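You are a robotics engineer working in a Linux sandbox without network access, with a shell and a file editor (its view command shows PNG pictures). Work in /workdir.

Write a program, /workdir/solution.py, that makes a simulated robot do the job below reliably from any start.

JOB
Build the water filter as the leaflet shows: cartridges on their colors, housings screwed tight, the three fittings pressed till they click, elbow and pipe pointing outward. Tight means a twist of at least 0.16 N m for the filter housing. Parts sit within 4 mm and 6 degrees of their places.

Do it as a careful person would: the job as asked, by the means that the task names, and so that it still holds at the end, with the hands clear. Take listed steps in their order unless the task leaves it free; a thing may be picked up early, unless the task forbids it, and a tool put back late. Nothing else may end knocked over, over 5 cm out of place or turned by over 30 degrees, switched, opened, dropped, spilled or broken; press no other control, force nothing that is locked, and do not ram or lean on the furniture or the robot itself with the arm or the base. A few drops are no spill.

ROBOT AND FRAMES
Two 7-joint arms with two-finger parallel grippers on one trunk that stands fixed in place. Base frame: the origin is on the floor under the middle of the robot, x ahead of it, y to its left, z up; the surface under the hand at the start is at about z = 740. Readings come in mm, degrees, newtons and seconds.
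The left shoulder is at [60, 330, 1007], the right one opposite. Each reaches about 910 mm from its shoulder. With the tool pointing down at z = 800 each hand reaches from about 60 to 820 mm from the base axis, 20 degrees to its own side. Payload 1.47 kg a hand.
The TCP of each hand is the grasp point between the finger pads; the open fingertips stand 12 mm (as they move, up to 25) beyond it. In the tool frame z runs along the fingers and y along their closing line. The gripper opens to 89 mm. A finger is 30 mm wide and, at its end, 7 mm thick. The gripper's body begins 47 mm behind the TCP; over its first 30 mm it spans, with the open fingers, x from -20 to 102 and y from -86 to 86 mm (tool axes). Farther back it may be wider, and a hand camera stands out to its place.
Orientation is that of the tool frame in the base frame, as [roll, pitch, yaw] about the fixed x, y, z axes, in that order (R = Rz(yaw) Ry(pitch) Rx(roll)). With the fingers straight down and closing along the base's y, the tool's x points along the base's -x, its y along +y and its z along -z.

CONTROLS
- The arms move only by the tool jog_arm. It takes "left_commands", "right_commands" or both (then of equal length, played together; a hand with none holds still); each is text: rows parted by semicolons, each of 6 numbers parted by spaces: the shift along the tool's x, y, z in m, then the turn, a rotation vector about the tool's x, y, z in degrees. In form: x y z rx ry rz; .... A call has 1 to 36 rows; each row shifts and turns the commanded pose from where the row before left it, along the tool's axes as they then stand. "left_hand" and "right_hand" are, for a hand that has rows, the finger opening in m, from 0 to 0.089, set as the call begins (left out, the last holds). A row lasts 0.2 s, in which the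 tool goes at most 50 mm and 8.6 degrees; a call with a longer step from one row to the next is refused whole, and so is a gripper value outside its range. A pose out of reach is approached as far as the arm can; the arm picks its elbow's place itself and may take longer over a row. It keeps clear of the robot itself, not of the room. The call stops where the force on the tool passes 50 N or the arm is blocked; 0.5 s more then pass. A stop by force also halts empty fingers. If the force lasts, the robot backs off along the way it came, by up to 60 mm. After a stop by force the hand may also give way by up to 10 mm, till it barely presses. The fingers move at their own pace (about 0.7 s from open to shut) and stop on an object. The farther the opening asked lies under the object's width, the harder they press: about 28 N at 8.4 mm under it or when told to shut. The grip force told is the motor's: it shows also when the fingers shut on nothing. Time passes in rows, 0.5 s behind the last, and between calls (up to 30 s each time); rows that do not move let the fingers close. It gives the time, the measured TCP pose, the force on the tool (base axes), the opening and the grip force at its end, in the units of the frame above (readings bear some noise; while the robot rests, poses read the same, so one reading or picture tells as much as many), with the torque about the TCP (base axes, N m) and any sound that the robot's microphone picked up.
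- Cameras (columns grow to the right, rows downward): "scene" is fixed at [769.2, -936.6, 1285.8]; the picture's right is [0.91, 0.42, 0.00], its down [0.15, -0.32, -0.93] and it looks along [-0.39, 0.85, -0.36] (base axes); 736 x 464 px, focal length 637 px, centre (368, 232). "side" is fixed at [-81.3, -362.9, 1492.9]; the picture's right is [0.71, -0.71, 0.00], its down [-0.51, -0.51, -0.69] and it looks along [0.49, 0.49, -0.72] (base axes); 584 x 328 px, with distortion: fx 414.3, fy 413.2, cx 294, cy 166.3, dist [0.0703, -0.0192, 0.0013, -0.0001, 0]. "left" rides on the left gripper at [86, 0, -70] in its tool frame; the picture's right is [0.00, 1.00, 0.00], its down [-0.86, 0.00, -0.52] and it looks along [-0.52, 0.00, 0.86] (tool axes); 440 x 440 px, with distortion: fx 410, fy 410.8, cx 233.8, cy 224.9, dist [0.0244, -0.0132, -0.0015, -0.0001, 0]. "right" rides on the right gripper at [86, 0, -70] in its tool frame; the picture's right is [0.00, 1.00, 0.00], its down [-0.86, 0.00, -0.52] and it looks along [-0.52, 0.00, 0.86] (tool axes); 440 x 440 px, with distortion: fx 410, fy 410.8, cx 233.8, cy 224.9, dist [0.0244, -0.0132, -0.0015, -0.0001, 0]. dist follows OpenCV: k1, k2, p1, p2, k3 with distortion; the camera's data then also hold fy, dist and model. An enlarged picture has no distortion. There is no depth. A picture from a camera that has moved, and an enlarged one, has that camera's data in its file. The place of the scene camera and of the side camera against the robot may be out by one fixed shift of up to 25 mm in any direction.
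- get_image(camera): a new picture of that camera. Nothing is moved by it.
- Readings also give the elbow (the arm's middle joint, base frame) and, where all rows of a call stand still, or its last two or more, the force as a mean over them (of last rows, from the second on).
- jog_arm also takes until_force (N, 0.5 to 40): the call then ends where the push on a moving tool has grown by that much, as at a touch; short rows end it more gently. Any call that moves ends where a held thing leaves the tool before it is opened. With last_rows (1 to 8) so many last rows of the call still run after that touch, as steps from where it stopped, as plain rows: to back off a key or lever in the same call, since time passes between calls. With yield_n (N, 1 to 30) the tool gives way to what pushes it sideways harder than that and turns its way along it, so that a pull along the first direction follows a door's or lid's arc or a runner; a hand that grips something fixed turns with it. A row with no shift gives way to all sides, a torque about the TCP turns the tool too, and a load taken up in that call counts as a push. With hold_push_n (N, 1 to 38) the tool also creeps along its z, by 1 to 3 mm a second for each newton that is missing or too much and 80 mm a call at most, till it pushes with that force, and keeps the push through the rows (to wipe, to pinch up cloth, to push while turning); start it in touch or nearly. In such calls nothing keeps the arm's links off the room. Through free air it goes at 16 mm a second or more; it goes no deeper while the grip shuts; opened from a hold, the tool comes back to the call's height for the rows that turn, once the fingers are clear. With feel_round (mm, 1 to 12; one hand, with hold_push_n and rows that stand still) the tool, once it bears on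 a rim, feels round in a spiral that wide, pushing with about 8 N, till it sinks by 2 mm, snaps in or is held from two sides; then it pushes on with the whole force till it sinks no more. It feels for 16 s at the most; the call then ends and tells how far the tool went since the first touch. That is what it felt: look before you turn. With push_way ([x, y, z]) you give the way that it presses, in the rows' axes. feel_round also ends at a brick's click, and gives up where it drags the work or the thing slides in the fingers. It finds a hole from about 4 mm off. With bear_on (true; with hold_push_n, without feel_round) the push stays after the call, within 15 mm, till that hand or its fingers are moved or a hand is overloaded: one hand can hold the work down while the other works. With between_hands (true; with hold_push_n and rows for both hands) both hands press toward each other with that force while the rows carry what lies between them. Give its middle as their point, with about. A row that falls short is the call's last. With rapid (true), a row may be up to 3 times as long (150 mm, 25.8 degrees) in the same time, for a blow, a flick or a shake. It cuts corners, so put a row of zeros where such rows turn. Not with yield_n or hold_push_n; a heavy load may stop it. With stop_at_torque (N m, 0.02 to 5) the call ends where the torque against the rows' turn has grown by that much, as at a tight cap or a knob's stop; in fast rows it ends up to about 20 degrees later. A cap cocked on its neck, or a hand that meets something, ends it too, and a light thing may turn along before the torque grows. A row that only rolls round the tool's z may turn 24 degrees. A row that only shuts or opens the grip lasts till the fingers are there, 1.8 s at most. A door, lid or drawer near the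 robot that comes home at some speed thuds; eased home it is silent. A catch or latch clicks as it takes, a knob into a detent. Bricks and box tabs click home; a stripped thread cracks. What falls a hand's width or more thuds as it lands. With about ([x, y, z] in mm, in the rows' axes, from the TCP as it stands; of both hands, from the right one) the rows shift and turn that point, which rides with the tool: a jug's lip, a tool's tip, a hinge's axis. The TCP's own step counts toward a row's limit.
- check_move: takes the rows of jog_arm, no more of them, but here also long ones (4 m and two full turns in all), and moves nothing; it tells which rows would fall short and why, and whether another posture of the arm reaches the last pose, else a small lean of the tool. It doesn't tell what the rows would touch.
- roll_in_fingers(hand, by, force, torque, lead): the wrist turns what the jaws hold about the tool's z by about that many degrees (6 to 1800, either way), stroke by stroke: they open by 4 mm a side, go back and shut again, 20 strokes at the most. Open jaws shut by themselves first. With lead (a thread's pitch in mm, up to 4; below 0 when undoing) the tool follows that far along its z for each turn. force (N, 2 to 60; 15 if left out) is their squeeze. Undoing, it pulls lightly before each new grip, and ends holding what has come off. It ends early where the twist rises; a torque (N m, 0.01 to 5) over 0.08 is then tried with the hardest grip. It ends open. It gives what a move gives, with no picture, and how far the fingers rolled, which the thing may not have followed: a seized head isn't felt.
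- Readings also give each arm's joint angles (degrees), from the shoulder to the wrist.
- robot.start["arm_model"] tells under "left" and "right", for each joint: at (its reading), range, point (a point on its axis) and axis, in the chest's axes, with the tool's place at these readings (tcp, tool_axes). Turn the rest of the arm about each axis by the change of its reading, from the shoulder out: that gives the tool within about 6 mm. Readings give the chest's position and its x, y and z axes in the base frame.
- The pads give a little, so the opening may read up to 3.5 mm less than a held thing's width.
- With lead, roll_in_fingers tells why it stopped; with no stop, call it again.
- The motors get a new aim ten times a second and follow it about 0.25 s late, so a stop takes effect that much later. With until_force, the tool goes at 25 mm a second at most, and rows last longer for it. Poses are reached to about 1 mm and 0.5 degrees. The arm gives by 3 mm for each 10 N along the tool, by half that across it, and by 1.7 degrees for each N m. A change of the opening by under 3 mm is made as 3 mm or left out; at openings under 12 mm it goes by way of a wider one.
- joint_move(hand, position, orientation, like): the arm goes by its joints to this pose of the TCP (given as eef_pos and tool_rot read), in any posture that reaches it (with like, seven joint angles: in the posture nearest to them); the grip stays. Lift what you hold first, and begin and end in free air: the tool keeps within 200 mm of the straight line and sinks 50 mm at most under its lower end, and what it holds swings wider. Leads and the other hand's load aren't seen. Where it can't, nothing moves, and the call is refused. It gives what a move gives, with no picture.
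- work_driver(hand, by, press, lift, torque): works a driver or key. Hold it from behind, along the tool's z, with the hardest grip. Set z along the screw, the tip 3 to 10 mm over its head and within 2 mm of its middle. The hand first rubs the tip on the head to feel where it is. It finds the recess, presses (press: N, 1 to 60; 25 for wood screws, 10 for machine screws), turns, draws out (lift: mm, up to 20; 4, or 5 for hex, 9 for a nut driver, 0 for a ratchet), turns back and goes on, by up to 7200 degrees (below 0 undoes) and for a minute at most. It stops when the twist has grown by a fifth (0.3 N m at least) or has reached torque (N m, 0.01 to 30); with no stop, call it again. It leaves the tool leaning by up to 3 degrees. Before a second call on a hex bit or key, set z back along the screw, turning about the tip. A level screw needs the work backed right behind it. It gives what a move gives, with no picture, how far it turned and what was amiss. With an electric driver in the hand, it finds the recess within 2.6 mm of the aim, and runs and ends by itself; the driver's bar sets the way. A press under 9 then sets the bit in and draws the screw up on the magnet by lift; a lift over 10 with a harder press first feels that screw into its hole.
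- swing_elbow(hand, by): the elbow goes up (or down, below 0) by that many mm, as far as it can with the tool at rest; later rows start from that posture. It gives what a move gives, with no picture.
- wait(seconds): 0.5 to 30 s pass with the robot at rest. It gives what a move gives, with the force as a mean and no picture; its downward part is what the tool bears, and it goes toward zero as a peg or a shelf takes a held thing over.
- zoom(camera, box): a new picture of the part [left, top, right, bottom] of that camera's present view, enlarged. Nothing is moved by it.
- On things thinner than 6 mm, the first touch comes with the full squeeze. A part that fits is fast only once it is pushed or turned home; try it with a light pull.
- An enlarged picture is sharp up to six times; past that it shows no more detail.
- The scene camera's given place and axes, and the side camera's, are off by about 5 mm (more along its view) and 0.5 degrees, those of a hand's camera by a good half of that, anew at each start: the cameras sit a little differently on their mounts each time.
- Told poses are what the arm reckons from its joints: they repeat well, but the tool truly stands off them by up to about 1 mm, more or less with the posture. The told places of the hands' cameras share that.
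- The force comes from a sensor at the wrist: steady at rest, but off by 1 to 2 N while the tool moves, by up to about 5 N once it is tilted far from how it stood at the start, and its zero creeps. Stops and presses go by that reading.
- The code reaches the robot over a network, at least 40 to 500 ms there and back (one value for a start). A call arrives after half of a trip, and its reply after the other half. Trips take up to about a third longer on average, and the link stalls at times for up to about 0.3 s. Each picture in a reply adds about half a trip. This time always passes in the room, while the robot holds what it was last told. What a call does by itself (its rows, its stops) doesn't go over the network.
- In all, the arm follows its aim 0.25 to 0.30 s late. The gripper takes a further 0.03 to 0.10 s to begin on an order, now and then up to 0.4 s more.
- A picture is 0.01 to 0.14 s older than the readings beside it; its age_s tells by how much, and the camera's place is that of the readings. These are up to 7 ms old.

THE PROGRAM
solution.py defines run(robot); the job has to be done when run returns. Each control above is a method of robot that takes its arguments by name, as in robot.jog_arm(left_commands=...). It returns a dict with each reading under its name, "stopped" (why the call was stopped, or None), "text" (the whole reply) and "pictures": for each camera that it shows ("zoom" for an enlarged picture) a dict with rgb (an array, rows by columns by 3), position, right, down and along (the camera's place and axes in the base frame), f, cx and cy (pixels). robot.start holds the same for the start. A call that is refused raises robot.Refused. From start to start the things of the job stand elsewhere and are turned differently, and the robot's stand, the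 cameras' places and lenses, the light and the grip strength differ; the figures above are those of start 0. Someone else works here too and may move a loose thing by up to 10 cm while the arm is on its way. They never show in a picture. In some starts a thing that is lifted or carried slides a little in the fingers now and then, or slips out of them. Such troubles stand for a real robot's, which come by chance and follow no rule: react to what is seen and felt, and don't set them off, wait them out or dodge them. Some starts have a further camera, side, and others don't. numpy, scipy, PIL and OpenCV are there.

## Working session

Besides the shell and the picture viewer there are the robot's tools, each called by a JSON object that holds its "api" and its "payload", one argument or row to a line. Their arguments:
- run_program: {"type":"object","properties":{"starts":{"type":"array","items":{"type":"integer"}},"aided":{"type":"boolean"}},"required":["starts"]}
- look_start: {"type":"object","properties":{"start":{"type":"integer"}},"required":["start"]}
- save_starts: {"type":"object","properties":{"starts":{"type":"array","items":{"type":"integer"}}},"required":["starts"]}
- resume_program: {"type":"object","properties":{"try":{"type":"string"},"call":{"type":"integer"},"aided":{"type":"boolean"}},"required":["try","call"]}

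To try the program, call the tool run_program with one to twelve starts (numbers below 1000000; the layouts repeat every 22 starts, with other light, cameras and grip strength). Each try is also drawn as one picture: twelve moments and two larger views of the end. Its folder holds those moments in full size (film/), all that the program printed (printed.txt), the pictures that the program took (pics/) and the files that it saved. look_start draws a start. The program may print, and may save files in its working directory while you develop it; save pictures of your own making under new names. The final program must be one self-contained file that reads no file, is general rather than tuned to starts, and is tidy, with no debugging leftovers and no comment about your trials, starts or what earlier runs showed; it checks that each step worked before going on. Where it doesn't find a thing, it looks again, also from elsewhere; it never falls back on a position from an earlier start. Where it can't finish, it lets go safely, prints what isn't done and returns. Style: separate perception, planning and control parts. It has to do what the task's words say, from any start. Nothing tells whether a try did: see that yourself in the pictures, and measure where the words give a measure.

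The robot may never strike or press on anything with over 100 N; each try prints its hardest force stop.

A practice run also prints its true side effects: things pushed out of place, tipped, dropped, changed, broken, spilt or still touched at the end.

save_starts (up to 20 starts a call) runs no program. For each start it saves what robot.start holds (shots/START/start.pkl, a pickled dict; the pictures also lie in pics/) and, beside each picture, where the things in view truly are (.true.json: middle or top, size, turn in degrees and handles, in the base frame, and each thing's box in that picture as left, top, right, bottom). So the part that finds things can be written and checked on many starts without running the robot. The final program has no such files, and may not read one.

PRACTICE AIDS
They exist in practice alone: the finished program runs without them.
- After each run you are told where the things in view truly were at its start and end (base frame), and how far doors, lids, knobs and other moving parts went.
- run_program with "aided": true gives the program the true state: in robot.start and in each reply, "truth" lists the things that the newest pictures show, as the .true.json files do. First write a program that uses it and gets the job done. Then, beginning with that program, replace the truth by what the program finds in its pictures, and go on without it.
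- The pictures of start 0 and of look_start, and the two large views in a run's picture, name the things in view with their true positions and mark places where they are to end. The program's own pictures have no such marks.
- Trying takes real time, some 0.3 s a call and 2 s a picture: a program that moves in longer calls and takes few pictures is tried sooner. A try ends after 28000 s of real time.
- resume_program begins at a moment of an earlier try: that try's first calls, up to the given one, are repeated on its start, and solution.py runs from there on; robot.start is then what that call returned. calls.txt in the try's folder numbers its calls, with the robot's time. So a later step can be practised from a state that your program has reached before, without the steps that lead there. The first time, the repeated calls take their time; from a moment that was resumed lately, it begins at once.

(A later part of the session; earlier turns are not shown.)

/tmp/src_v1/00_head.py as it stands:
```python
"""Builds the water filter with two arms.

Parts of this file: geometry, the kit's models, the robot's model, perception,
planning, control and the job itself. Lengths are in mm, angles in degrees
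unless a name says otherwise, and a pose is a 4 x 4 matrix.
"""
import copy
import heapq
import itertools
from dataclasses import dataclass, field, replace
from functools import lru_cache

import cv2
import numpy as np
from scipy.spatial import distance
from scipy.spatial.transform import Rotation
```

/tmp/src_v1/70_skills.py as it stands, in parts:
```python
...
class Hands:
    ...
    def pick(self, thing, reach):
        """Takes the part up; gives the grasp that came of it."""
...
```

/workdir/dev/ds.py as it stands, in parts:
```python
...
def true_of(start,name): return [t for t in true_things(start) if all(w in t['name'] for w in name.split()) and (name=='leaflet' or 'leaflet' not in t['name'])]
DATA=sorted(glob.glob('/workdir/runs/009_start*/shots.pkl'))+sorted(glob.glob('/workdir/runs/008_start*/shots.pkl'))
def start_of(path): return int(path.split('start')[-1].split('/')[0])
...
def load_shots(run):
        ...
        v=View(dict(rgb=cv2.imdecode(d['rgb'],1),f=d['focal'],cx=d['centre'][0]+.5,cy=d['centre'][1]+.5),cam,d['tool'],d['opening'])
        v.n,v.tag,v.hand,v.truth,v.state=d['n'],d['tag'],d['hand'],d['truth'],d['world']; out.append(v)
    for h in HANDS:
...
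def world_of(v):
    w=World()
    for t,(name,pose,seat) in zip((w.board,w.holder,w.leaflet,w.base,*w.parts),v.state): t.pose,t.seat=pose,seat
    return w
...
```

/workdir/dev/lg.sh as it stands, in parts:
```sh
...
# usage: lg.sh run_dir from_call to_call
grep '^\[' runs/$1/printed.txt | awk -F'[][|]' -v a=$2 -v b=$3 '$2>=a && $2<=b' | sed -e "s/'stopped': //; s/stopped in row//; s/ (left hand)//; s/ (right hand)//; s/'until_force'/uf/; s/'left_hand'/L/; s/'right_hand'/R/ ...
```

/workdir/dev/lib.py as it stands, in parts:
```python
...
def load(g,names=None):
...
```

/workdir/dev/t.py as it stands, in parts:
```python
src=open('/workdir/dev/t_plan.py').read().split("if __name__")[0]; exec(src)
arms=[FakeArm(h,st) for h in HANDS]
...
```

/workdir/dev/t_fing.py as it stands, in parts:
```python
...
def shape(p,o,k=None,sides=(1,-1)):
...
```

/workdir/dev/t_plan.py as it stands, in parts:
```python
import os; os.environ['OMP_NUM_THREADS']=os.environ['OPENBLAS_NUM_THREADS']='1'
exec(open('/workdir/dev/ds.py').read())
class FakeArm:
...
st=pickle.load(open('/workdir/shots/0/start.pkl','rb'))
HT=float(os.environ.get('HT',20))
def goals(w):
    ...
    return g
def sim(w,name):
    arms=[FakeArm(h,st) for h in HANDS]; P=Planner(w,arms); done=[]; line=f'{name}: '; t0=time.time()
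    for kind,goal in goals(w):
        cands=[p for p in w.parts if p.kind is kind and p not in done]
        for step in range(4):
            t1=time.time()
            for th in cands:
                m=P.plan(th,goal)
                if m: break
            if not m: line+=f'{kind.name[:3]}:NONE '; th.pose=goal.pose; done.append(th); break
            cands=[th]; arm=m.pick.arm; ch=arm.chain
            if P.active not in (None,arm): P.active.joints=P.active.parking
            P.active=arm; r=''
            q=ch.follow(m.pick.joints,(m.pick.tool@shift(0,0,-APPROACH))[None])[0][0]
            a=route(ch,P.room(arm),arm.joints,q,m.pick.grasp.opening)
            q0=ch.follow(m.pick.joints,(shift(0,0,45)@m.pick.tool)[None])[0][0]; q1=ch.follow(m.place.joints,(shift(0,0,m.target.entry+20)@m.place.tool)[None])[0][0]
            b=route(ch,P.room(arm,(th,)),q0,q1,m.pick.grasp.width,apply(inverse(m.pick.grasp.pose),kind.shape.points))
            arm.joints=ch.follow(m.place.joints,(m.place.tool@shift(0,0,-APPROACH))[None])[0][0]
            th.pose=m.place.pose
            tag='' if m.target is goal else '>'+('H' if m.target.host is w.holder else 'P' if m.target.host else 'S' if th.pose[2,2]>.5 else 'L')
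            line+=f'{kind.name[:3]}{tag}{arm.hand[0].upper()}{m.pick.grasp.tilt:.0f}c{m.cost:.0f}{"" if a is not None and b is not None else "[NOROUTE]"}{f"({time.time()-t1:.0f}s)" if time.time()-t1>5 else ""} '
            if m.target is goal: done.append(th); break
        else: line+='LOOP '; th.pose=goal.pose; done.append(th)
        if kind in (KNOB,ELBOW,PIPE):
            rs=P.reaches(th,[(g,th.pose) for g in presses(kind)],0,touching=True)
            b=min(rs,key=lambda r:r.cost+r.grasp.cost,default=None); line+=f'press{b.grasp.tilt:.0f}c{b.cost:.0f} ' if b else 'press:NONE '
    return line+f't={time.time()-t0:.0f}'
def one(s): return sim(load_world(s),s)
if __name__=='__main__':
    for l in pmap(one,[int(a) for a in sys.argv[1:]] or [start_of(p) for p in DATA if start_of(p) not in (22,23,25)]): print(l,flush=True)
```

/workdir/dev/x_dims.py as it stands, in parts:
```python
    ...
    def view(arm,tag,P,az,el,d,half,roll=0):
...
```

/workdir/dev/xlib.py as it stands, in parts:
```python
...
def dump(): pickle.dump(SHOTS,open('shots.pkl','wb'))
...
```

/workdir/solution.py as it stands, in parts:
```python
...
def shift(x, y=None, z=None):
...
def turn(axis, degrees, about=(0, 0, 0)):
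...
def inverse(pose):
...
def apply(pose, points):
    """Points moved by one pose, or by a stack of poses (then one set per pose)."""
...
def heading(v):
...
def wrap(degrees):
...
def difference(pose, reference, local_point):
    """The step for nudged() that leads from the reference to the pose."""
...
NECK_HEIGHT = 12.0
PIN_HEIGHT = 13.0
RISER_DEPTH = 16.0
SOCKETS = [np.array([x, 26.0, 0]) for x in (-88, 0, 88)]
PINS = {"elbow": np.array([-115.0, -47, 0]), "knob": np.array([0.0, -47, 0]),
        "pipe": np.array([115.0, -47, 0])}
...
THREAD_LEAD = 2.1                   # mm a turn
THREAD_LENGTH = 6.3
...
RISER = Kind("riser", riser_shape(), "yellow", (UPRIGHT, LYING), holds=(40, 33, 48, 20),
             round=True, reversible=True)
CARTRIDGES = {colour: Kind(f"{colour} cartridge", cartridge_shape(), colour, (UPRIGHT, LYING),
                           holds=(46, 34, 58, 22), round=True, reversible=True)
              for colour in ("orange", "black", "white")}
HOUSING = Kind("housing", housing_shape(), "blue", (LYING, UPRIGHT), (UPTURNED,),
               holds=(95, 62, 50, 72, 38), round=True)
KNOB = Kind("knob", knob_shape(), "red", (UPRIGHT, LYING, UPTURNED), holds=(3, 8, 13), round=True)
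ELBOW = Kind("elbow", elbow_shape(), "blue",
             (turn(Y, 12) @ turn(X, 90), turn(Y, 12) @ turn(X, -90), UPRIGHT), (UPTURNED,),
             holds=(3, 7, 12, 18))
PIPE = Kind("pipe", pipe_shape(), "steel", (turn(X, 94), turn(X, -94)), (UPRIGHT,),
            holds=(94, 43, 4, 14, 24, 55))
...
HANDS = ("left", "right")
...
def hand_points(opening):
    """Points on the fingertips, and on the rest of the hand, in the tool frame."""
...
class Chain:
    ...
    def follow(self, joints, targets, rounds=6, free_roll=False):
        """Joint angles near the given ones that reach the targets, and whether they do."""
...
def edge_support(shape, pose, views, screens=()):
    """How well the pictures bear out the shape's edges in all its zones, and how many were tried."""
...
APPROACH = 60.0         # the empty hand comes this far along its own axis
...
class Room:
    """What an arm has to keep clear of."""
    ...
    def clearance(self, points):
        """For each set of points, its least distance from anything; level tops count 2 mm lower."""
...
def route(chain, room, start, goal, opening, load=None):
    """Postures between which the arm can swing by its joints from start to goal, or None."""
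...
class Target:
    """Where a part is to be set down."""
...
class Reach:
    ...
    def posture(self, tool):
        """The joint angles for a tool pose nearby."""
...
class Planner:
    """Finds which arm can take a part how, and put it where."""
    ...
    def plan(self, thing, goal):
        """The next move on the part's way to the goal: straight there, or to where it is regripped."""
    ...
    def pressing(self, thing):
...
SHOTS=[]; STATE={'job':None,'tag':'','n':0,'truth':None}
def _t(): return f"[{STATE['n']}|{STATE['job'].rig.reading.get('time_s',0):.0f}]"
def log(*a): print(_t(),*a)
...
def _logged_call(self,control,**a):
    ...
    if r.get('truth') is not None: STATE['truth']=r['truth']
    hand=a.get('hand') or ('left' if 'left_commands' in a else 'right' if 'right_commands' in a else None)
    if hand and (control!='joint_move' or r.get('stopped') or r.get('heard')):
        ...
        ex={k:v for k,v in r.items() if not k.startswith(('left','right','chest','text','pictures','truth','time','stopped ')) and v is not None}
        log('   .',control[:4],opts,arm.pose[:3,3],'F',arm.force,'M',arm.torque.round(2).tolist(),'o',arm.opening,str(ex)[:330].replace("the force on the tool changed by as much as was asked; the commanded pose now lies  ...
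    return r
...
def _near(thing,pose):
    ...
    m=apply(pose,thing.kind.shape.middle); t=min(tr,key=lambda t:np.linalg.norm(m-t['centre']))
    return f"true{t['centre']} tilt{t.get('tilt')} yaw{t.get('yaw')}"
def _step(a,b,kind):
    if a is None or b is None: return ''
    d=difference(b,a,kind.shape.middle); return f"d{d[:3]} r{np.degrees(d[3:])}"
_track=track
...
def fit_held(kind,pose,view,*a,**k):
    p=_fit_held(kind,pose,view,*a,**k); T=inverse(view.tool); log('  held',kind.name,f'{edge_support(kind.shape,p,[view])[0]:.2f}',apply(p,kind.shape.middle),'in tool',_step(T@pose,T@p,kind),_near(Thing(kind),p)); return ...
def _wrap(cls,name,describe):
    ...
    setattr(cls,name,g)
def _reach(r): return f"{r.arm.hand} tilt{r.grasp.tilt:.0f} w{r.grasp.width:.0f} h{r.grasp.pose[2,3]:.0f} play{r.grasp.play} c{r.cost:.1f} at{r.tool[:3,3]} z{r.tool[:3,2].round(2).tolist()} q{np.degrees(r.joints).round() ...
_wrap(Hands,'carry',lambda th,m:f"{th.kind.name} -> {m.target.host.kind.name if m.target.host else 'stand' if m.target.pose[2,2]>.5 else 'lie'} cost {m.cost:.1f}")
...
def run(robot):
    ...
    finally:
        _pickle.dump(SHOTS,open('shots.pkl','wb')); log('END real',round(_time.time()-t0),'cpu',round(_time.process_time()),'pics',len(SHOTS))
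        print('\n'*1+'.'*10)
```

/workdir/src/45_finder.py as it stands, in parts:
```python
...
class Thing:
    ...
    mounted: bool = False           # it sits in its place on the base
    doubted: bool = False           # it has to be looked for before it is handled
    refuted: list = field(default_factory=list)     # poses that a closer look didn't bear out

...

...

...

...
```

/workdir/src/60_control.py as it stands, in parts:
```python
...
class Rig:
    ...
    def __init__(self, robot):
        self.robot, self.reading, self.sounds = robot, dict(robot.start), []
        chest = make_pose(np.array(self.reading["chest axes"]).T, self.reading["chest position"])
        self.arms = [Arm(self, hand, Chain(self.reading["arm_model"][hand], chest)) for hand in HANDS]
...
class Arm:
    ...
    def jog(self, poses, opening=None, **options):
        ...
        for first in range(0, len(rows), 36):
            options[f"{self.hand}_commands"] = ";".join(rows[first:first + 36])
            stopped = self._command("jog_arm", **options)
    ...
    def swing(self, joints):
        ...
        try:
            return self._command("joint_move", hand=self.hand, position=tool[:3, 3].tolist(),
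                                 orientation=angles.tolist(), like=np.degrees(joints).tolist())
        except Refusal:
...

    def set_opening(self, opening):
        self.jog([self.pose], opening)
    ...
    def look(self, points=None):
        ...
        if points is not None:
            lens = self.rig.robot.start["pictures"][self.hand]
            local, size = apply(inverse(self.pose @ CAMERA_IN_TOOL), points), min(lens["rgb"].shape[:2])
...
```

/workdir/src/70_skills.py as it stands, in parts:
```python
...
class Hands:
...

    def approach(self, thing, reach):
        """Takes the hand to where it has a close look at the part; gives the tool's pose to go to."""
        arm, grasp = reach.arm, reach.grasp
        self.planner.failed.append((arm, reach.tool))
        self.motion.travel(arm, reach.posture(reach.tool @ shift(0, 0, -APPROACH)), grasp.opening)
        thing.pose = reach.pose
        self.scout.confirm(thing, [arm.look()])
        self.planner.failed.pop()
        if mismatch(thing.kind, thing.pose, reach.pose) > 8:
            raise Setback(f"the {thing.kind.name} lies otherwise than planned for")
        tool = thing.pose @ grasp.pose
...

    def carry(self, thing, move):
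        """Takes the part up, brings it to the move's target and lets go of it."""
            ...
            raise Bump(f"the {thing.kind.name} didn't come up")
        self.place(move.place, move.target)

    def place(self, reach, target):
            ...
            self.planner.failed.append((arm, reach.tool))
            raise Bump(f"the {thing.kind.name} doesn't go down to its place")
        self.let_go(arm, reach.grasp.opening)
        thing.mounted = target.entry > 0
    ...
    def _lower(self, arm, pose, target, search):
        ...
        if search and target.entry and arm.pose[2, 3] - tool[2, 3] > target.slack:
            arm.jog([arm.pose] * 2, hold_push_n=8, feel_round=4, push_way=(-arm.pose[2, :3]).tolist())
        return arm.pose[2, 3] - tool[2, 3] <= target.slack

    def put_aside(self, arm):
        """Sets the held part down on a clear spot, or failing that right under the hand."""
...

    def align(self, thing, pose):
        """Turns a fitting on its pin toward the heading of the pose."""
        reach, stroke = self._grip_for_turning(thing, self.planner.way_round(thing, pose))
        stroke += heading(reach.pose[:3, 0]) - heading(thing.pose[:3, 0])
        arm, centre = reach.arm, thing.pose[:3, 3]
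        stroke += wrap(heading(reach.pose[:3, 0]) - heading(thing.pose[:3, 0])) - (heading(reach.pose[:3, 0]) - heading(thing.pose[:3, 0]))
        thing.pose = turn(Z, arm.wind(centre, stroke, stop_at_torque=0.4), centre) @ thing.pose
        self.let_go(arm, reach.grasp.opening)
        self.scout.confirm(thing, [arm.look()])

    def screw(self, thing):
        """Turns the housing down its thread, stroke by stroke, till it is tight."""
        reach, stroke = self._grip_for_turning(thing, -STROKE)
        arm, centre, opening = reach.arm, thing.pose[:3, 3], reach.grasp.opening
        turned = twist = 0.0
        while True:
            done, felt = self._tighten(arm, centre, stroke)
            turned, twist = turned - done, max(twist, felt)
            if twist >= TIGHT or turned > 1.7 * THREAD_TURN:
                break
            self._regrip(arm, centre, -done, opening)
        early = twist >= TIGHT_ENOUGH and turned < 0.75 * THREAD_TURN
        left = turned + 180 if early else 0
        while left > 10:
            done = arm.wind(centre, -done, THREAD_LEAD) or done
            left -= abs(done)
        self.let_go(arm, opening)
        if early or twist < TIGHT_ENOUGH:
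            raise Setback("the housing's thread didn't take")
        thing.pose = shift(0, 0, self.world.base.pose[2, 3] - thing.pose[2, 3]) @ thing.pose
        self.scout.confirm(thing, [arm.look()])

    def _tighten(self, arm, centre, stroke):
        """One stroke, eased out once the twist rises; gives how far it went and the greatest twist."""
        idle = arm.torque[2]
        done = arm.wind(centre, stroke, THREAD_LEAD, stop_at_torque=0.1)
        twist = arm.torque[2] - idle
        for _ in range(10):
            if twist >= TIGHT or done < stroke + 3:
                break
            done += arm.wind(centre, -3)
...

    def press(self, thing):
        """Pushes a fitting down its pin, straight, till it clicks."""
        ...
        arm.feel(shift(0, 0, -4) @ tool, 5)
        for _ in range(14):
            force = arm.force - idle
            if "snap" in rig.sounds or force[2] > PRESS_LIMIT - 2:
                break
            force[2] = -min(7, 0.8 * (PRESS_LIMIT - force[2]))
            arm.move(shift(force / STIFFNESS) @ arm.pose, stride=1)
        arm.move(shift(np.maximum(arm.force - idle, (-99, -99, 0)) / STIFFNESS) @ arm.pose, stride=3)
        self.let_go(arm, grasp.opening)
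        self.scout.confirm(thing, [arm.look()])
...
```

```bash
cd /workdir && python3 - <<'E'
def sub(path,old,new,count=1):
    s=open(path).read(); assert old in s,(path,old[:60]); open(path,'w').write(s.replace(old,new,count))
sub('src/00_head.py','from dataclasses','from contextlib import contextmanager\nfrom dataclasses')
sub('src/45_finder.py','''    doubted: bool = False   ''','''    wound: float = 0.0              # how far it has been screwed down
    fast: bool = False              # it is tight or has clicked
    doubted: bool = False   ''')
sub('src/60_control.py','''    def set_opening(self''','''    def back_off(self, opening):
        """Opens the fingers and draws the hand back along its own axis."""
        self.load = None
        self.set_opening(opening)
        self.move(self.pose @ shift(0, 0, -APPROACH), stride=10)

    def set_opening(self''')
p='src/70_skills.py'
s=open(p).read()
a=s.index('    def approach'); b=s.index('    def carry')
s=s[:a]+'''    @contextmanager
    def trying(self, reach):
        """Has the planner shun this reach if what is done with it goes wrong."""
        try:
            yield
        except Setback:
            self.planner.failed.append((reach.arm, reach.tool))
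            raise

    def approach(self, thing, reach):
        """Takes the hand to where it has a close look at the part; gives the tool's pose to go to."""
        arm, grasp = reach.arm, reach.grasp
        with self.trying(reach):
            self.motion.travel(arm, reach.posture(reach.tool @ shift(0, 0, -APPROACH)), grasp.opening)
            thing.pose = reach.pose
            self.scout.confirm(thing, [arm.look()])
        if mismatch(thing.kind, thing.pose, reach.pose) > 8:
            raise Setback(f"the {thing.kind.name} lies otherwise than planned for")
        tool = thing.pose @ grasp.pose
        arm.move(tool @ shift(0, 0, 10 - APPROACH))
        return tool

    def grip(self, thing, reach):
        """Brings the fingers round the part and shuts them."""
        arm, grasp = reach.arm, reach.grasp
        tool = self.approach(thing, reach)
        with self.trying(reach):
            arm.feel(tool, 5)
            if np.linalg.norm(arm.pose[:3, 3] - tool[:3, 3]) > 4:
                arm.back_off(grasp.opening)
                raise Bump(f"the hand met something on its way to the {thing.kind.name}")
            arm.set_opening(0)
            if not -4.5 < arm.opening - grasp.width < 3:
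                arm.back_off(grasp.opening)
                thing.doubted = True
                raise Setback(f"the fingers didn't close on the {thing.kind.name} as planned")
        if not thing.mounted:
            sideways = arm.pose[:3, 1]
            thing.pose = shift(sideways * (sideways @ (arm.pose - tool)[:3, 3])) @ thing.pose

'''+s[b:]
s=s.replace('''        self.place(move.place, move.target)
''','''        with self.trying(move.place):
            self.place(move.place, move.target)
''').replace('''            self.planner.failed.append((arm, reach.tool))
            raise Bump(f"the {thing.kind.name} doesn't go down''','''            raise Bump(f"the {thing.kind.name} doesn't go down''')
s=s.replace('self.let_go(arm, ','arm.back_off(')
s=s.replace('''    def put_aside(self''','''    def withdraw(self, arm):
        """Takes the hand out to where it is clear of things: upward with a load, else backward."""
        points = apply(arm.pose, np.vstack(hand_points(round(arm.opening))))
        way = -arm.pose[:3, 2]
        if arm.load:
            points, way = np.vstack([points, arm.load.points]), Z
        room = Room(self.world, [arm.load, *(thing for thing in self.world.parts if thing.doubted)])
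        steps = np.arange(0, 121, 15)[:, None] * way
        clear = room.clearance(points + steps[:, None]) > 12
        if clear.argmax():
            arm.move(shift(steps[clear.argmax()]) @ arm.pose, stride=10)

    def put_aside(self''')
a=s.index('    def align'); b=s.index('    def press')
s=s[:a]+'''    def align(self, thing, pose):
        """Turns a fitting on its pin toward the heading of the pose."""
        reach, stroke = self._grip_for_turning(thing, self.planner.way_round(thing, pose))
        stroke += wrap(heading(reach.pose[:3, 0]) - heading(thing.pose[:3, 0]))
        arm, centre = reach.arm, thing.pose[:3, 3]
        thing.pose = turn(Z, arm.wind(centre, stroke, stop_at_torque=0.4), centre) @ thing.pose
        arm.back_off(reach.grasp.opening)
        self.scout.confirm(thing, [arm.look()])

    def screw(self, thing):
        """Turns the housing down its thread, stroke by stroke, till it is tight.

        One that goes tight too soon sits cocked, and is undone again.
        """
        reach, stroke = self._grip_for_turning(thing, -STROKE)
        arm, centre, opening = reach.arm, thing.pose[:3, 3], reach.grasp.opening
        start, twist = arm.pose, 0.0
        while True:
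            done, felt = self._tighten(arm, centre, stroke)
            thing.wound, twist = thing.wound - done, max(twist, felt)
            if twist >= TIGHT or thing.wound > 1.7 * THREAD_TURN or done > -10:
                break
            self._regrip(arm, centre, -done, start, opening)
        thing.fast = twist >= TIGHT_ENOUGH and thing.wound > 0.75 * THREAD_TURN
        if twist >= TIGHT_ENOUGH and not thing.fast:
            arm.wind(centre, -done, THREAD_LEAD)
            for _ in range(int((thing.wound + done + 180) / -stroke) + 1):
                self._regrip(arm, centre, stroke, turn(Z, stroke, centre) @ start, opening)
                arm.wind(centre, -stroke, THREAD_LEAD)
        arm.back_off(opening)
        if not thing.fast:
            thing.wound = 0.0
            self.planner.failed.append((arm, reach.tool))
            raise Setback("the housing's thread didn't take")
        thing.pose = shift(0, 0, self.world.base.pose[2, 3] - thing.pose[2, 3]) @ thing.pose
        self.scout.confirm(thing, [arm.look()])

    def _tighten(self, arm, centre, stroke):
        """One stroke, eased out once the twist rises; gives how far it went and the greatest twist."""
        idle = arm.torque[2]
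        done = arm.wind(centre, stroke, THREAD_LEAD, stop_at_torque=0.1)
        twist = arm.torque[2] - idle
        for _ in range(10):
            if twist >= TIGHT or done < stroke + 3:
                break
            done += arm.wind(centre, -3)
            twist = max(twist, arm.torque[2] - idle)
        return done, twist

    def _regrip(self, arm, centre, angle, tool, opening):
        """Lets go, turns the hand by the angle to the tool pose, and grips again."""
        arm.set_opening(opening)
        arm.wind(centre, angle, THREAD_LEAD)
        arm.move(tool)
        arm.set_opening(0)

'''+s[b:]
s=s.replace('''        for _ in range(14):
            force = arm.force - idle
            if "snap" in rig.sounds or force[2] > PRESS_LIMIT - 2:
                break
            force[2] = -min(7, 0.8 * (PRESS_LIMIT - force[2]))
            arm.move(shift(force / STIFFNESS) @ arm.pose, stride=1)
        arm.move(shift(np.maximum(arm.force - idle, (-99, -99, 0)) / STIFFNESS) @ arm.pose, stride=3)
''','''        for _ in range(14):
            *sideways, push = arm.force - idle
            if "snap" in rig.sounds or push > PRESS_LIMIT - 2:
                break
            relief = np.array([*sideways, -min(7, 0.8 * (PRESS_LIMIT - push))])
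            arm.move(shift(relief / STIFFNESS) @ arm.pose, stride=1)
        arm.move(shift((arm.force - idle) / STIFFNESS + 2 * Z) @ arm.pose, stride=3)
''').replace('''        self.scout.confirm(thing, [arm.look()])
        if "snap" not in rig.sounds:
            self.planner.failed.append((arm, tool))
''','''        thing.fast = "snap" in rig.sounds
        self.scout.confirm(thing, [arm.look()])
        if not thing.fast:
            self.planner.failed.append((arm, reach.tool))
''')
open(p,'w').write(s)
E
cat > src/80_job.py <<'E'

# =============================================================================
# The job
# =============================================================================

MOST_MOVES = 20         # for one step, setbacks included


@dataclass(eq=False)
class Step:
    """One part of the leaflet's list; the target's pose is in the base's frame."""
    kind: Kind
    target: Target
    part: Thing = None


def leaflet_steps(colours):
    """Risers, cartridges on their colours, housings, and then the three fittings."""
    steps = [Step(RISER, Target(shift(socket - RISER_DEPTH * Z), RISER_DEPTH + NECK_HEIGHT, 7))
             for socket in SOCKETS]
    steps += [Step(CARTRIDGES[colour], Target(shift(socket), RISER.length - RISER_DEPTH, 5))
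              for socket, colour in zip(SOCKETS, colours)]
    steps += [Step(HOUSING, Target(shift(socket + THREAD_LENGTH * Z), 80 - THREAD_LENGTH, 3.5))
              for socket in SOCKETS]
    return steps + [Step(kind, Target(shift(PINS[kind.name] + Z) @ turn(Z, angle), PIN_HEIGHT, 6, -2))
                    for kind, angle in ((KNOB, 0), (ELBOW, 180), (PIPE, 0))]


class Job:
    """Goes through the leaflet's steps, each time doing what the state of things calls for."""

    def __init__(self, robot):
        self.rig, self.world = Rig(robot), World()
        self.planner = Planner(self.world, self.rig.arms)
        self.motion = Motion(self.planner)
        self.scout = Scout(self.world, self.planner, self.motion)
        self.hands = Hands(self.world, self.planner, self.motion, self.scout)
        self.steps = None       # those that are still to do

    def build(self):
        if self.persist(self.prepare):
            while self.steps and self.persist(lambda: self.advance(self.steps[0])):
                self.steps.pop(0)
                self.rig.sounds.clear()
                self.planner.failed.clear()
        self.persist(self.stand_clear, 4)
        if self.steps is None:
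            print("Not done: nothing is built, as the kit couldn't be made out.")
        elif self.steps:
            print("Not done: " + ", ".join(step.kind.name for step in self.steps) + ".")
        else:
            print("The water filter is built.")

    def persist(self, task, most=MOST_MOVES):
        """Calls the task till it says that it is done, recovering from setbacks; tells if it got done."""
        setback = None
        for _ in range(most):
            try:
                if setback:
                    self.recover(setback)
                setback = None
                if task():
                    return True
            except Setback as error:
                print(f"Setback: {error}.")
                setback = error
        return False

    def recover(self, setback):
        arm = self.planner.active
        if arm is not None:
            self.hands.withdraw(arm)
            if arm.load:
                self.hands.put_aside(arm)
        if isinstance(setback, Bump) and self.steps:
            self.scout.review()

    def prepare(self):
        if self.world.board.pose is None:
            self.scout.take_stock()
        self.steps = leaflet_steps(self.scout.read_colours())
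        return True

    def stand_clear(self):
        for arm in self.rig.arms:
            if arm.load:
                self.hands.put_aside(arm)
        for arm in sorted(self.rig.arms, key=lambda arm: arm is not self.planner.active):
            self.motion.park(arm)
        return True

    def advance(self, step):
        """Does the next thing that the step needs; tells whether it needed nothing more."""
        base = self.world.base
        if base.doubted or base.pose is None:
            self.scout.locate(base)
        goal = replace(step.target, pose=base.pose @ step.target.pose)
        for thing in self.world.parts:
            if thing.doubted:
                self.scout.locate(thing, goal.pose if thing is step.part else None)
        part = step.part
        if part is None or not part.mounted:
            self.bring(step, goal)
            return False
        part.fast |= part.kind.name in PINS and "snap" in self.rig.sounds
        askew = abs(wrap(heading(goal.pose[:3, 0]) - heading(part.pose[:3, 0])))
        if not part.kind.round and askew > (4.5 if part.fast else 3):
            self.hands.align(part, goal.pose)
        elif part.kind is HOUSING and not part.fast:
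            self.hands.screw(part)
        elif part.kind.name in PINS and not part.fast:
            self.hands.press(part)
        else:
            return True
        return False

    def bring(self, step, goal):
        """Carries the handiest part of the step's kind to the goal, or a stage nearer to it."""
        spare = [part for part in self.world.parts if part.kind is step.kind and not part.mounted]
        known = [part for part in spare if part.pose is not None]
        known.sort(key=lambda part: (part is not step.part, np.linalg.norm(part.middle - goal.pose[:3, 3])))
        for step.part in known:
            move = self.planner.plan(step.part, goal)
            if move:
                return self.hands.carry(step.part, move)
        for step.part in spare:
            self.scout.locate(step.part, goal.pose)
        if len(known) == len(spare):
            raise Setback(f"no hand gets at the {step.kind.name}")


def run(robot):
    Job(robot).build()
E
cat > dev/debug.py <<'E'

# ---- development instrumentation (not part of the final program)
import pickle as _pickle, time as _time, traceback as _tb
np.set_printoptions(precision=1, suppress=True, linewidth=200)
SHOTS=[]; STATE={'job':None,'tag':'','n':0,'truth':None,'sum':[],'after':None}; _LOG=open('log.txt','w')
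def _t(): return f"[{STATE['n']}|{STATE['job'].rig.reading.get('time_s',0):.0f}]"
def log(*a): print(_t(),*a,file=_LOG,flush=True)
def note(s): STATE['sum'].append(s)
_call=Rig.call
def _logged_call(self,control,**a):
    try: r=_call(self,control,**a)
    except Refusal as e: log('   REFUSED',str(e)[:150]); note('ref'); raise
    STATE['n']+=1
    if r.get('truth') is not None: STATE['truth']=r['truth']
    hand=a.get('hand') or ('left' if 'left_commands' in a else 'right' if 'right_commands' in a else None)
    if r.get('heard'): note(str(r['heard']))
    if hand and (control!='joint_move' or r.get('stopped') or r.get('heard')):
        arm=self.arms[hand=='right']; opts={k:v for k,v in a.items() if not k.endswith('commands') and k not in('hand','push_way','position','orientation','like')}
        ex={k:v for k,v in r.items() if not k.startswith(('left','right','chest','text','pictures','truth','time','stopped ')) and v is not None}
        log('   .',control[:4],opts,arm.pose[:3,3],'F',arm.force,'M',arm.torque.round(2).tolist(),'o',arm.opening,str(ex)[:330].replace("the force on the tool changed by as much as was asked; the commanded pose now lies ","TOUCH "))
    elif r.get('heard'): log('   heard',r['heard'])
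    if STATE['after']: STATE['after'](self,control,a,r)
    return r
Rig.call=_logged_call
_look=Arm.look
def _logged_look(self,*a):
    v=_look(self,*a); w=STATE['job'].world
    SHOTS.append(dict(n=STATE['n'],tag=STATE['tag'],hand=self.hand,rgb=cv2.imencode('.png',v.rgb)[1],focal=v.focal,centre=v.centre,tool=v.tool,opening=v.opening,correction=self.camera.correction,grey=self.camera.grey,
        world=[(t.kind.name,t.pose,t.mounted) for t in (w.board,w.holder,w.leaflet,w.base,*w.parts)],truth=STATE['truth'],load=self.load and w.parts.index(self.load)))
    return v
Arm.look=_logged_look
def _near(kind,pose):
    tr=[t for t in STATE['truth'] or [] if all(w in t['name'] for w in kind.name.split())]
    if not tr or pose is None: return ''
    m=apply(pose,kind.shape.middle); t=min(tr,key=lambda t:np.linalg.norm(m-t['centre']))
    return f"true{t['centre']} tilt{t.get('tilt')} yaw{t.get('yaw')}"
def _step(a,b,kind):
    if a is None or b is None: return ''
    d=difference(b,a,kind.shape.middle); return f"d{d[:3]} r{np.degrees(d[3:])}"
_track=track
def track(world,thing,views):
    r,p=_track(world,thing,views); log('  track',thing.kind.name,f'{r:.2f}',apply(p,thing.kind.shape.middle),_step(thing.pose,p,thing.kind),_near(thing.kind,p)); return r,p
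_track_mounted=track_mounted
def track_mounted(world,thing,seat,views):
    r,p=_track_mounted(world,thing,seat,views); log('  mounted',thing.kind.name,f'{r:.2f}',apply(p,thing.kind.shape.middle),_step(seat,p,thing.kind),f'head{heading(p[:3,0]):.1f}',_near(thing.kind,p)); return r,p
_detect=detect
def detect(world,thing,views,search):
    t0=_time.process_time(); r,p=_detect(world,thing,views,search); log('  detect',thing.kind.name,f'{r:.2f}',None if p is None else (apply(p,thing.kind.shape.middle),p[2,:3].round(2).tolist()),f'{_time.process_time()-t0:.0f}s'); return r,p
_fit_held=fit_held
def fit_held(kind,pose,view,*a,**k):
    p=_fit_held(kind,pose,view,*a,**k); T=inverse(view.tool); log('  held',kind.name,f'{edge_support(kind.shape,p,[view])[0]:.2f}',apply(p,kind.shape.middle),'in tool',_step(T@pose,T@p,kind),_near(kind,p))
    if mismatch(kind,pose,p)>3: note(f'slid{mismatch(kind,pose,p):.0f}')
    return p
def _wrap(cls,name,describe,short=None):
    f=getattr(cls,name)
    def g(self,*a,**k):
        old=STATE['tag']; STATE['tag']=name; log(name.upper(),describe(*a,**k))
        if short: note(short(*a,**k))
        try: return f(self,*a,**k)
        except Setback as e:
            if not hasattr(e,'told'): log('SETBACK',e); e.told=True; note(f"<<{STATE['n']}:{str(e)[:60]}>>")
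            raise
        finally: STATE['tag']=old
    setattr(cls,name,g)
def _reach(r): return f"{r.arm.hand} tilt{r.grasp.tilt:.0f} w{r.grasp.width:.0f} h{r.grasp.pose[2,3]:.0f} play{r.grasp.play} c{r.cost:.1f} at{r.tool[:3,3]} z{r.tool[:3,2].round(2).tolist()} q{np.degrees(r.joints).round().astype(int)}"
def _to(m): return '' if m.target.entry and not m.target.any_heading else '~' if m.target.entry else '>S' if m.target.pose[2,2]>.5 else '>L'
_wrap(Hands,'carry',lambda th,m:f"{th.kind.name} {_to(m)} cost {m.cost:.1f}",lambda th,m:f"{th.kind.name[:3]}{_to(m)}{m.pick.arm.hand[0].upper()}{m.pick.grasp.tilt:.0f}")
_wrap(Hands,'approach',lambda th,r,*a,**k:_reach(r))
_wrap(Hands,'place',lambda r,t,*a,**k:_reach(r))
_wrap(Hands,'_lower',lambda a,p,t,search:'',None)
for _n in ('screw','press','align'): _wrap(Hands,_n,lambda th,*a,**k:th.kind.name,lambda th,*a,_n=_n,**k:_n[:3].upper())
_wrap(Hands,'put_aside',lambda a:'',lambda a:'ASIDE'); _wrap(Scout,'review',lambda:'',lambda:'REVIEW')
_wrap(Scout,'locate',lambda th,*a,**k:th.kind.name,lambda th,*a,**k:'LOC-'+th.kind.name[:3])
_wrap(Job,'advance',lambda s:s.kind.name); _wrap(Job,'prepare',lambda:'')
_low=Hands._lower
def _lower(self,arm,pose,target,search):
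    ok=_low(self,arm,pose,target,search); m=arm.pose[2,3]-(pose@arm.grasp.pose)[2,3]; log('  lowered',ok,f'missing {m:.1f}')
    if not ok: note(f'miss{m:.0f}')
    return ok
Hands._lower=_lower
_tig=Hands._tighten
def _tighten(self,*a):
    d,t=_tig(self,*a); log('  stroke',f'{d:.0f} {t:.2f}')
    if t>.1: note(f"{STATE['job'].steps[0].part.wound-d:.0f}/{t:.2f}")
    return d,t
Hands._tighten=_tighten
_colours=socket_colours
def socket_colours(*a):
    c=_colours(*a); log('colours',c)
    if c!=('white','black','orange'): note(str(c))
    return c
def run(robot):
    t0=_time.time(); job=STATE['job']=Job(robot)
    try: job.build()
    except Exception: print(_tb.format_exc()[-1200:])
    finally:
        _pickle.dump(SHOTS,open('shots.pkl','wb')); log('END real',round(_time.time()-t0),'cpu',round(_time.process_time()),'pics',len(SHOTS))
        print(' '.join(STATE['sum']),f'| real {_time.time()-t0:.0f} cpu {_time.process_time():.0f}')
E
sed -i 's#runs/$1/printed.txt#runs/$1/log.txt#' dev/lg.sh
python3 dev/lib.py dev/debug.py && python3 -m pyflakes solution.py 2>/dev/null | head
python3 - <<'E'
s=open('/workdir/dev/ds.py').read()
s=s.replace("v.n,v.tag,v.hand,v.truth,v.state=d['n'],d['tag'],d['hand'],d['truth'],d['world']","v.n,v.tag,v.hand,v.truth,v.state,v.load=d['n'],d['tag'],d['hand'],d['truth'],d['world'],d.get('load')")
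s=s.replace("t.pose,t.seat=pose,seat","t.pose,t.mounted=pose,seat is not None and seat is not False")
open('/workdir/dev/ds.py','w').write(s)
s=open('/workdir/dev/t_plan.py').read()
a=s.index("HT=float"); b=s.index("def one(s)")
s=s[:a]+'''def sim(w,name):
    arms=[FakeArm(h,st) for h in HANDS]; P=Planner(w,arms); line=f'{name}: '; t0=time.time()
    for stp in leaflet_steps(('white','black','orange')):
        kind=stp.kind; goal=replace(stp.target,pose=w.base.pose@stp.target.pose)
        cands=sorted([p for p in w.parts if p.kind is kind and not p.mounted],key=lambda p:np.linalg.norm(p.middle-goal.pose[:3,3]))
        for step in range(4):
            t1=time.time()
            for th in cands:
                m=P.plan(th,goal)
                if m: break
            if not m: line+=f'{kind.name[:3]}:NONE '; th.pose=goal.pose; break
            cands=[th]; arm=m.pick.arm; ch=arm.chain
            if P.active not in (None,arm): P.active.joints=P.active.parking
            P.active=arm
            q=ch.follow(m.pick.joints,(m.pick.tool@shift(0,0,-APPROACH))[None])[0][0]
            a=route(ch,P.room(arm),arm.joints,q,m.pick.grasp.opening)
            q0=ch.follow(m.pick.joints,(shift(0,0,45)@m.pick.tool)[None])[0][0]; q1=ch.follow(m.place.joints,(shift(0,0,m.target.entry+20)@m.place.tool)[None])[0][0]
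            b=route(ch,P.room(arm,(th,)),q0,q1,m.pick.grasp.width,apply(inverse(m.pick.grasp.pose),kind.shape.points))
            arm.joints=ch.follow(m.place.joints,(m.place.tool@shift(0,0,-APPROACH))[None])[0][0]
            th.pose=m.place.pose
            tag='' if m.target is goal else '~' if m.target.entry else '>'+('S' if th.pose[2,2]>.5 else 'L')
            line+=f'{kind.name[:3]}{tag}{arm.hand[0].upper()}{m.pick.grasp.tilt:.0f}c{m.cost:.0f}{"" if a is not None and b is not None else "[NOROUTE]"}{f"({time.time()-t1:.0f}s)" if time.time()-t1>8 else ""} '
            if m.target.entry: break
        else: line+='LOOP '; th.pose=goal.pose
        th.mounted=True
        for k in range(5):
            if kind.round or abs(wrap(heading(goal.pose[:3,0])-heading(th.pose[:3,0])))<3: break
            f=P.turning(th,P.way_round(th,goal.pose))
            if not f: line+='turn:NONE '; break
            line+=f'turn{f[0].grasp.tilt:.0f}/{f[1]:.0f} '; th.pose=turn(Z,f[1],th.pose[:3,3])@th.pose
        if kind is HOUSING:
            t1=time.time(); f=P.turning(th,-STROKE); line+=f'scr{f[0].grasp.tilt:.0f}/{-f[1]:.0f}({time.time()-t1:.0f}s) ' if f else 'scr:NONE '
        th.pose=goal.pose
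        if kind in (KNOB,ELBOW,PIPE):
            b=P.pressing(th); line+=f'press{b.grasp.tilt:.0f}c{b.cost:.0f} ' if b else 'press:NONE '
    return line+f't={time.time()-t0:.0f}'
'''+s[b:]
open('/workdir/dev/t_plan.py','w').write(s)
E
timeout 560 python3 dev/t_plan.py 24 44 45 48
```

```text
2449 lines
24: risR0c1 risR0c0 risR0c0 whiR0c0 blaR0c0 oraR0c0 houL45c1 scr0/300(1s) houL45c1 scr0/300(1s) houR45c1 scr0/300(1s) knoR15c2 press20c0 elb>LL90c6 elb~L45c3 turn15/87 turn15/48 press0c1 pip~R45c4 turn0/90 press40c0 t=24
44: risL0c1 risL0c0 risL0c0 whiL0c0 blaL0c0 oraL0c0 houL45c1 scr0/300(1s) houL45c1 scr0/300(1s) houL45c1 scr0/300(1s) knoL15c2 press20c0 elb~L45c3 turn15/-86 turn15/-19 press0c1 pip~L90c4 turn0/135 press40c0 t=16
45: risR0c1 risR0c0 risR0c0 whiL0c1 blaL0c0 oraL0c0 houL60c1 scr0/300(1s) houL90c5 scr0/300(1s) houL45c1 scr0/300(1s) knoL15c2 press20c0 elb~L45c3 turn15/-86 turn15/-19 press0c0 pip~L90c4 turn0/90 press40c0 t=18
48: risL0c1 risL0c0 risL15c1 whiL0c0 blaL0c0 oraL0c0 houL90c4 scr0/300(1s) houL70c2 scr0/300(1s) hou>SR60c2 houL0c1 scr0/300(1s) knoL15c2 press20c0 elb~L45c3 turn30/-135 press0c0 pip~R70c5 turn0/200 turn0/10 press40c0 t=17
```

{"api": "run_program", "payload": {
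  "starts": [1,2],
  "aided": true
}}

```text
start 1: the program ran to its end; ended at 968 s after 485 calls; force stops 0; side effects: none; picture: runs/014_start1/film.png
truly, at the start (base frame, mm): water filter base middle [376.0, 70.0, 774.0], turned 62.0 degrees; riser tube middle [536.0, -140.0, 786.0], turned -91.0 degrees; white sediment cartridge middle [590.0, 376.0, 792.0], turned -160.0 degrees; riser tube middle [467.0, -138.0, 786.0], turned -91.0 degrees; black carbon cartridge middle [548.0, 174.0, 792.0], turned 95.0 degrees; riser tube middle [397.0, -137.0, 786.0], turned -91.0 degrees; orange mineral cartridge middle [584.0, 435.0, 792.0], turned -178.0 degrees; filter housing middle [392.0, 323.0, 780.0], turned 74.0 degrees; filter housing middle [375.0, 459.0, 780.0], turned 163.0 degrees; filter housing middle [549.0, -291.0, 780.0], turned -170.0 degrees; inlet elbow middle [561.0, 260.0, 762.0], turned -150.0 degrees; red flow knob middle [536.0, -60.0, 764.0], turned 83.0 degrees; outlet pipe middle [484.0, -208.0, 761.0], turned 121.0 degrees; green kit board middle [431.0, 67.0, 757.0], turned -91.0 degrees; water filter leaflet middle [775.0, 45.0, 873.0], turned -84.0 degrees
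truly, at the end (base frame, mm): water filter base middle [375.0, 71.0, 774.0], turned 61.0 degrees; riser tube middle [395.0, 161.0, 802.0], turned 6.0 degrees; white sediment cartridge middle [311.0, 6.0, 824.0], turned -162.0 degrees; riser tube middle [352.0, 83.0, 802.0], turned -40.0 degrees; black carbon cartridge middle [352.0, 83.0, 824.0], turned 107.0 degrees; riser tube middle [310.0, 6.0, 802.0], turned -60.0 degrees; orange mineral cartridge middle [394.0, 160.0, 824.0], turned -174.0 degrees; filter housing middle [406.0, 256.0, 781.0], turned 43.0 degrees; filter housing middle [352.0, 83.0, 839.0], turned -27.0 degrees; filter housing middle [310.0, 6.0, 839.0], turned 100.0 degrees; inlet elbow middle [561.0, 260.0, 762.0], turned -150.0 degrees; red flow knob middle [536.0, -60.0, 764.0], turned 83.0 degrees; outlet pipe middle [483.0, -208.0, 761.0], turned 121.0 degrees
Setback: the housing isn't where it was.
Setback: the base isn't where it was.
Setback: the base isn't where it was.
Setback: no hand gets at the housing.
Setback: no hand gets at the housing.
Setback: no hand gets at the housing.
Setback: no hand gets at the housing.
Setback: no hand gets at the housing.
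Setback: no hand gets at the housing.
Setback: no hand gets at the housing.
Setback: no hand gets at the housing.
Setback: no hand gets at the housing.
Setback: no hand gets at the housing.
Setback: no hand gets at the housing.
Setback: no hand gets at the housing.
Setback: no hand gets at the housing.
Setback: no hand gets at the housing.
Setback: no hand gets at the housing.
Setback: no hand gets at the housing.
Setback: no hand gets at the housing.
Setback: no hand gets at the housing.
Setback: no hand gets at the housing.
Setback: no hand gets at the housing.
Not done: housing, knob, elbow, pipe.
risL0 risL0 risL0 miss15 slid7 whiL0 blaL0 oraL0 miss11 houL45 <<173:the housing isn't where it was>> LOC-hou houL45 miss7 SCR 1071/0.26 houL90 slid11 <<257:the base isn't where it was>> ASIDE LOC-bas houL45 ref ref <<291:the base isn't where it was>> ASIDE LOC-bas houL0 SCR 1072/0.27 LOC-hou <<368:no hand gets at the housing>> LOC-hou <<374:no hand gets at the housing>> LOC-hou <<380:no hand gets at the housing>> LOC-hou <<386:no hand gets at the housing>> LOC-hou <<392:no hand gets at the housing>> LOC-hou <<398:no hand gets at the housing>> LOC-hou <<404:no hand gets at the housing>> LOC-hou <<410:no hand gets at the housing>> LOC-hou <<416:no hand gets at the housing>> LOC-hou <<422:no hand gets at the housing>> LOC-hou <<428:no hand gets at the housing>> LOC-hou <<434:no hand gets at the housing>> LOC-hou <<440:no hand gets at the housing>> LOC-hou <<446:no hand gets at the housing>> LOC-hou <<452:no hand gets at the housing>> LOC-hou <<458:no hand gets at the housing>> LOC-hou <<464:no hand gets at the housing>> LOC-hou <<470:no hand gets at the housing>> LOC-hou <<476:no hand gets at the housing>> LOC-hou <<482:no hand gets at the housing>> | real 1249 cpu 104

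start 2: the program ran to its end; ended at 1589 s after 919 calls; force stops 0; side effects: none; picture: runs/014_start2/film.png
truly, at the start (base frame, mm): water filter base middle [455.0, 5.0, 774.0], turned -90.0 degrees; riser tube middle [595.0, -200.0, 786.0], turned -90.0 degrees; white sediment cartridge middle [597.0, -70.0, 792.0], turned 10.0 degrees; riser tube middle [525.0, -200.0, 786.0], turned -90.0 degrees; black carbon cartridge middle [329.0, 113.0, 792.0], turned -34.0 degrees; riser tube middle [455.0, -200.0, 786.0], turned -90.0 degrees; orange mineral cartridge middle [331.0, -11.0, 792.0], turned -19.0 degrees; filter housing middle [607.0, 316.0, 780.0], turned 7.0 degrees; filter housing middle [621.0, 63.0, 780.0], turned 173.0 degrees; filter housing middle [494.0, -398.0, 780.0], turned 134.0 degrees; inlet elbow middle [303.0, 231.0, 750.0], turned -123.0 degrees; red flow knob middle [303.0, -79.0, 752.0], turned -133.0 degrees; outlet pipe middle [639.0, -255.0, 757.0], turned -77.0 degrees; green kit board middle [485.0, 5.0, 757.0], turned -90.0 degrees
truly, at the end (base frame, mm): water filter base middle [455.0, 6.0, 774.0], turned -89.0 degrees; riser tube middle [482.0, -82.0, 802.0], turned -76.0 degrees; white sediment cartridge middle [480.0, 94.0, 824.0], turned 33.0 degrees; riser tube middle [481.0, 7.0, 802.0], turned -86.0 degrees; black carbon cartridge middle [482.0, 6.0, 824.0], turned -52.0 degrees; riser tube middle [481.0, 94.0, 802.0], turned -103.0 degrees; orange mineral cartridge middle [481.0, -81.0, 824.0], turned -28.0 degrees; filter housing middle [481.0, 6.0, 839.0], turned -34.0 degrees; filter housing middle [480.0, 94.0, 839.0], turned -89.0 degrees; filter housing middle [482.0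, -82.0, 839.0], turned 89.0 degrees; inlet elbow middle [407.0, 132.0, 801.0], turned -90.0 degrees; red flow knob middle [408.0, 5.0, 796.0], turned -113.0 degrees; outlet pipe middle [410.0, -135.0, 850.0], turned -90.0 degrees
Setback: the base isn't where it was.
Setback: the base isn't where it was.
Setback: the base isn't where it was.
Setback: the housing isn't where it was.
Setback: the base isn't where it was.
Setback: the housing isn't where it was.
Setback: the housing isn't where it was.
Setback: the base isn't where it was.
Setback: the base can't be found.
Setback: the pipe lies otherwise than planned for.
The water filter is built.
LOC-pip risR0 slid6 miss14 slid6 risR0 risR0 whiR0 blaR0 miss11 oraR0 houL45 <<193:the base isn't where it was>> ASIDE LOC-bas houL0 miss5 SCR 1073/0.28 houL45 <<285:the base isn't where it was>> ASIDE LOC-bas houL0 slid15 miss71 slid12 <<323:the base isn't where it was>> ASIDE LOC-bas houL0 <<343:the housing isn't where it was>> LOC-hou houL52 <<363:the base isn't where it was>> ASIDE ref LOC-bas houL0 <<445:the housing isn't where it was>> LOC-hou houL52 <<456:the housing isn't where it was>> LOC-hou houL52 SCR 1073/0.26 houR45 slid3 <<531:the base isn't where it was>> ASIDE ref ref ref LOC-bas <<636:the base can't be found>> LOC-bas houL0 SCR 1074/0.30 knoL15 PRE snap elb>LL90 elb~L45 ALI ALI PRE snap pip~R60 <<856:the pipe lies otherwise than planned for>> pip~R45 ref ALI PRE snap | real 2162 cpu 215
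```

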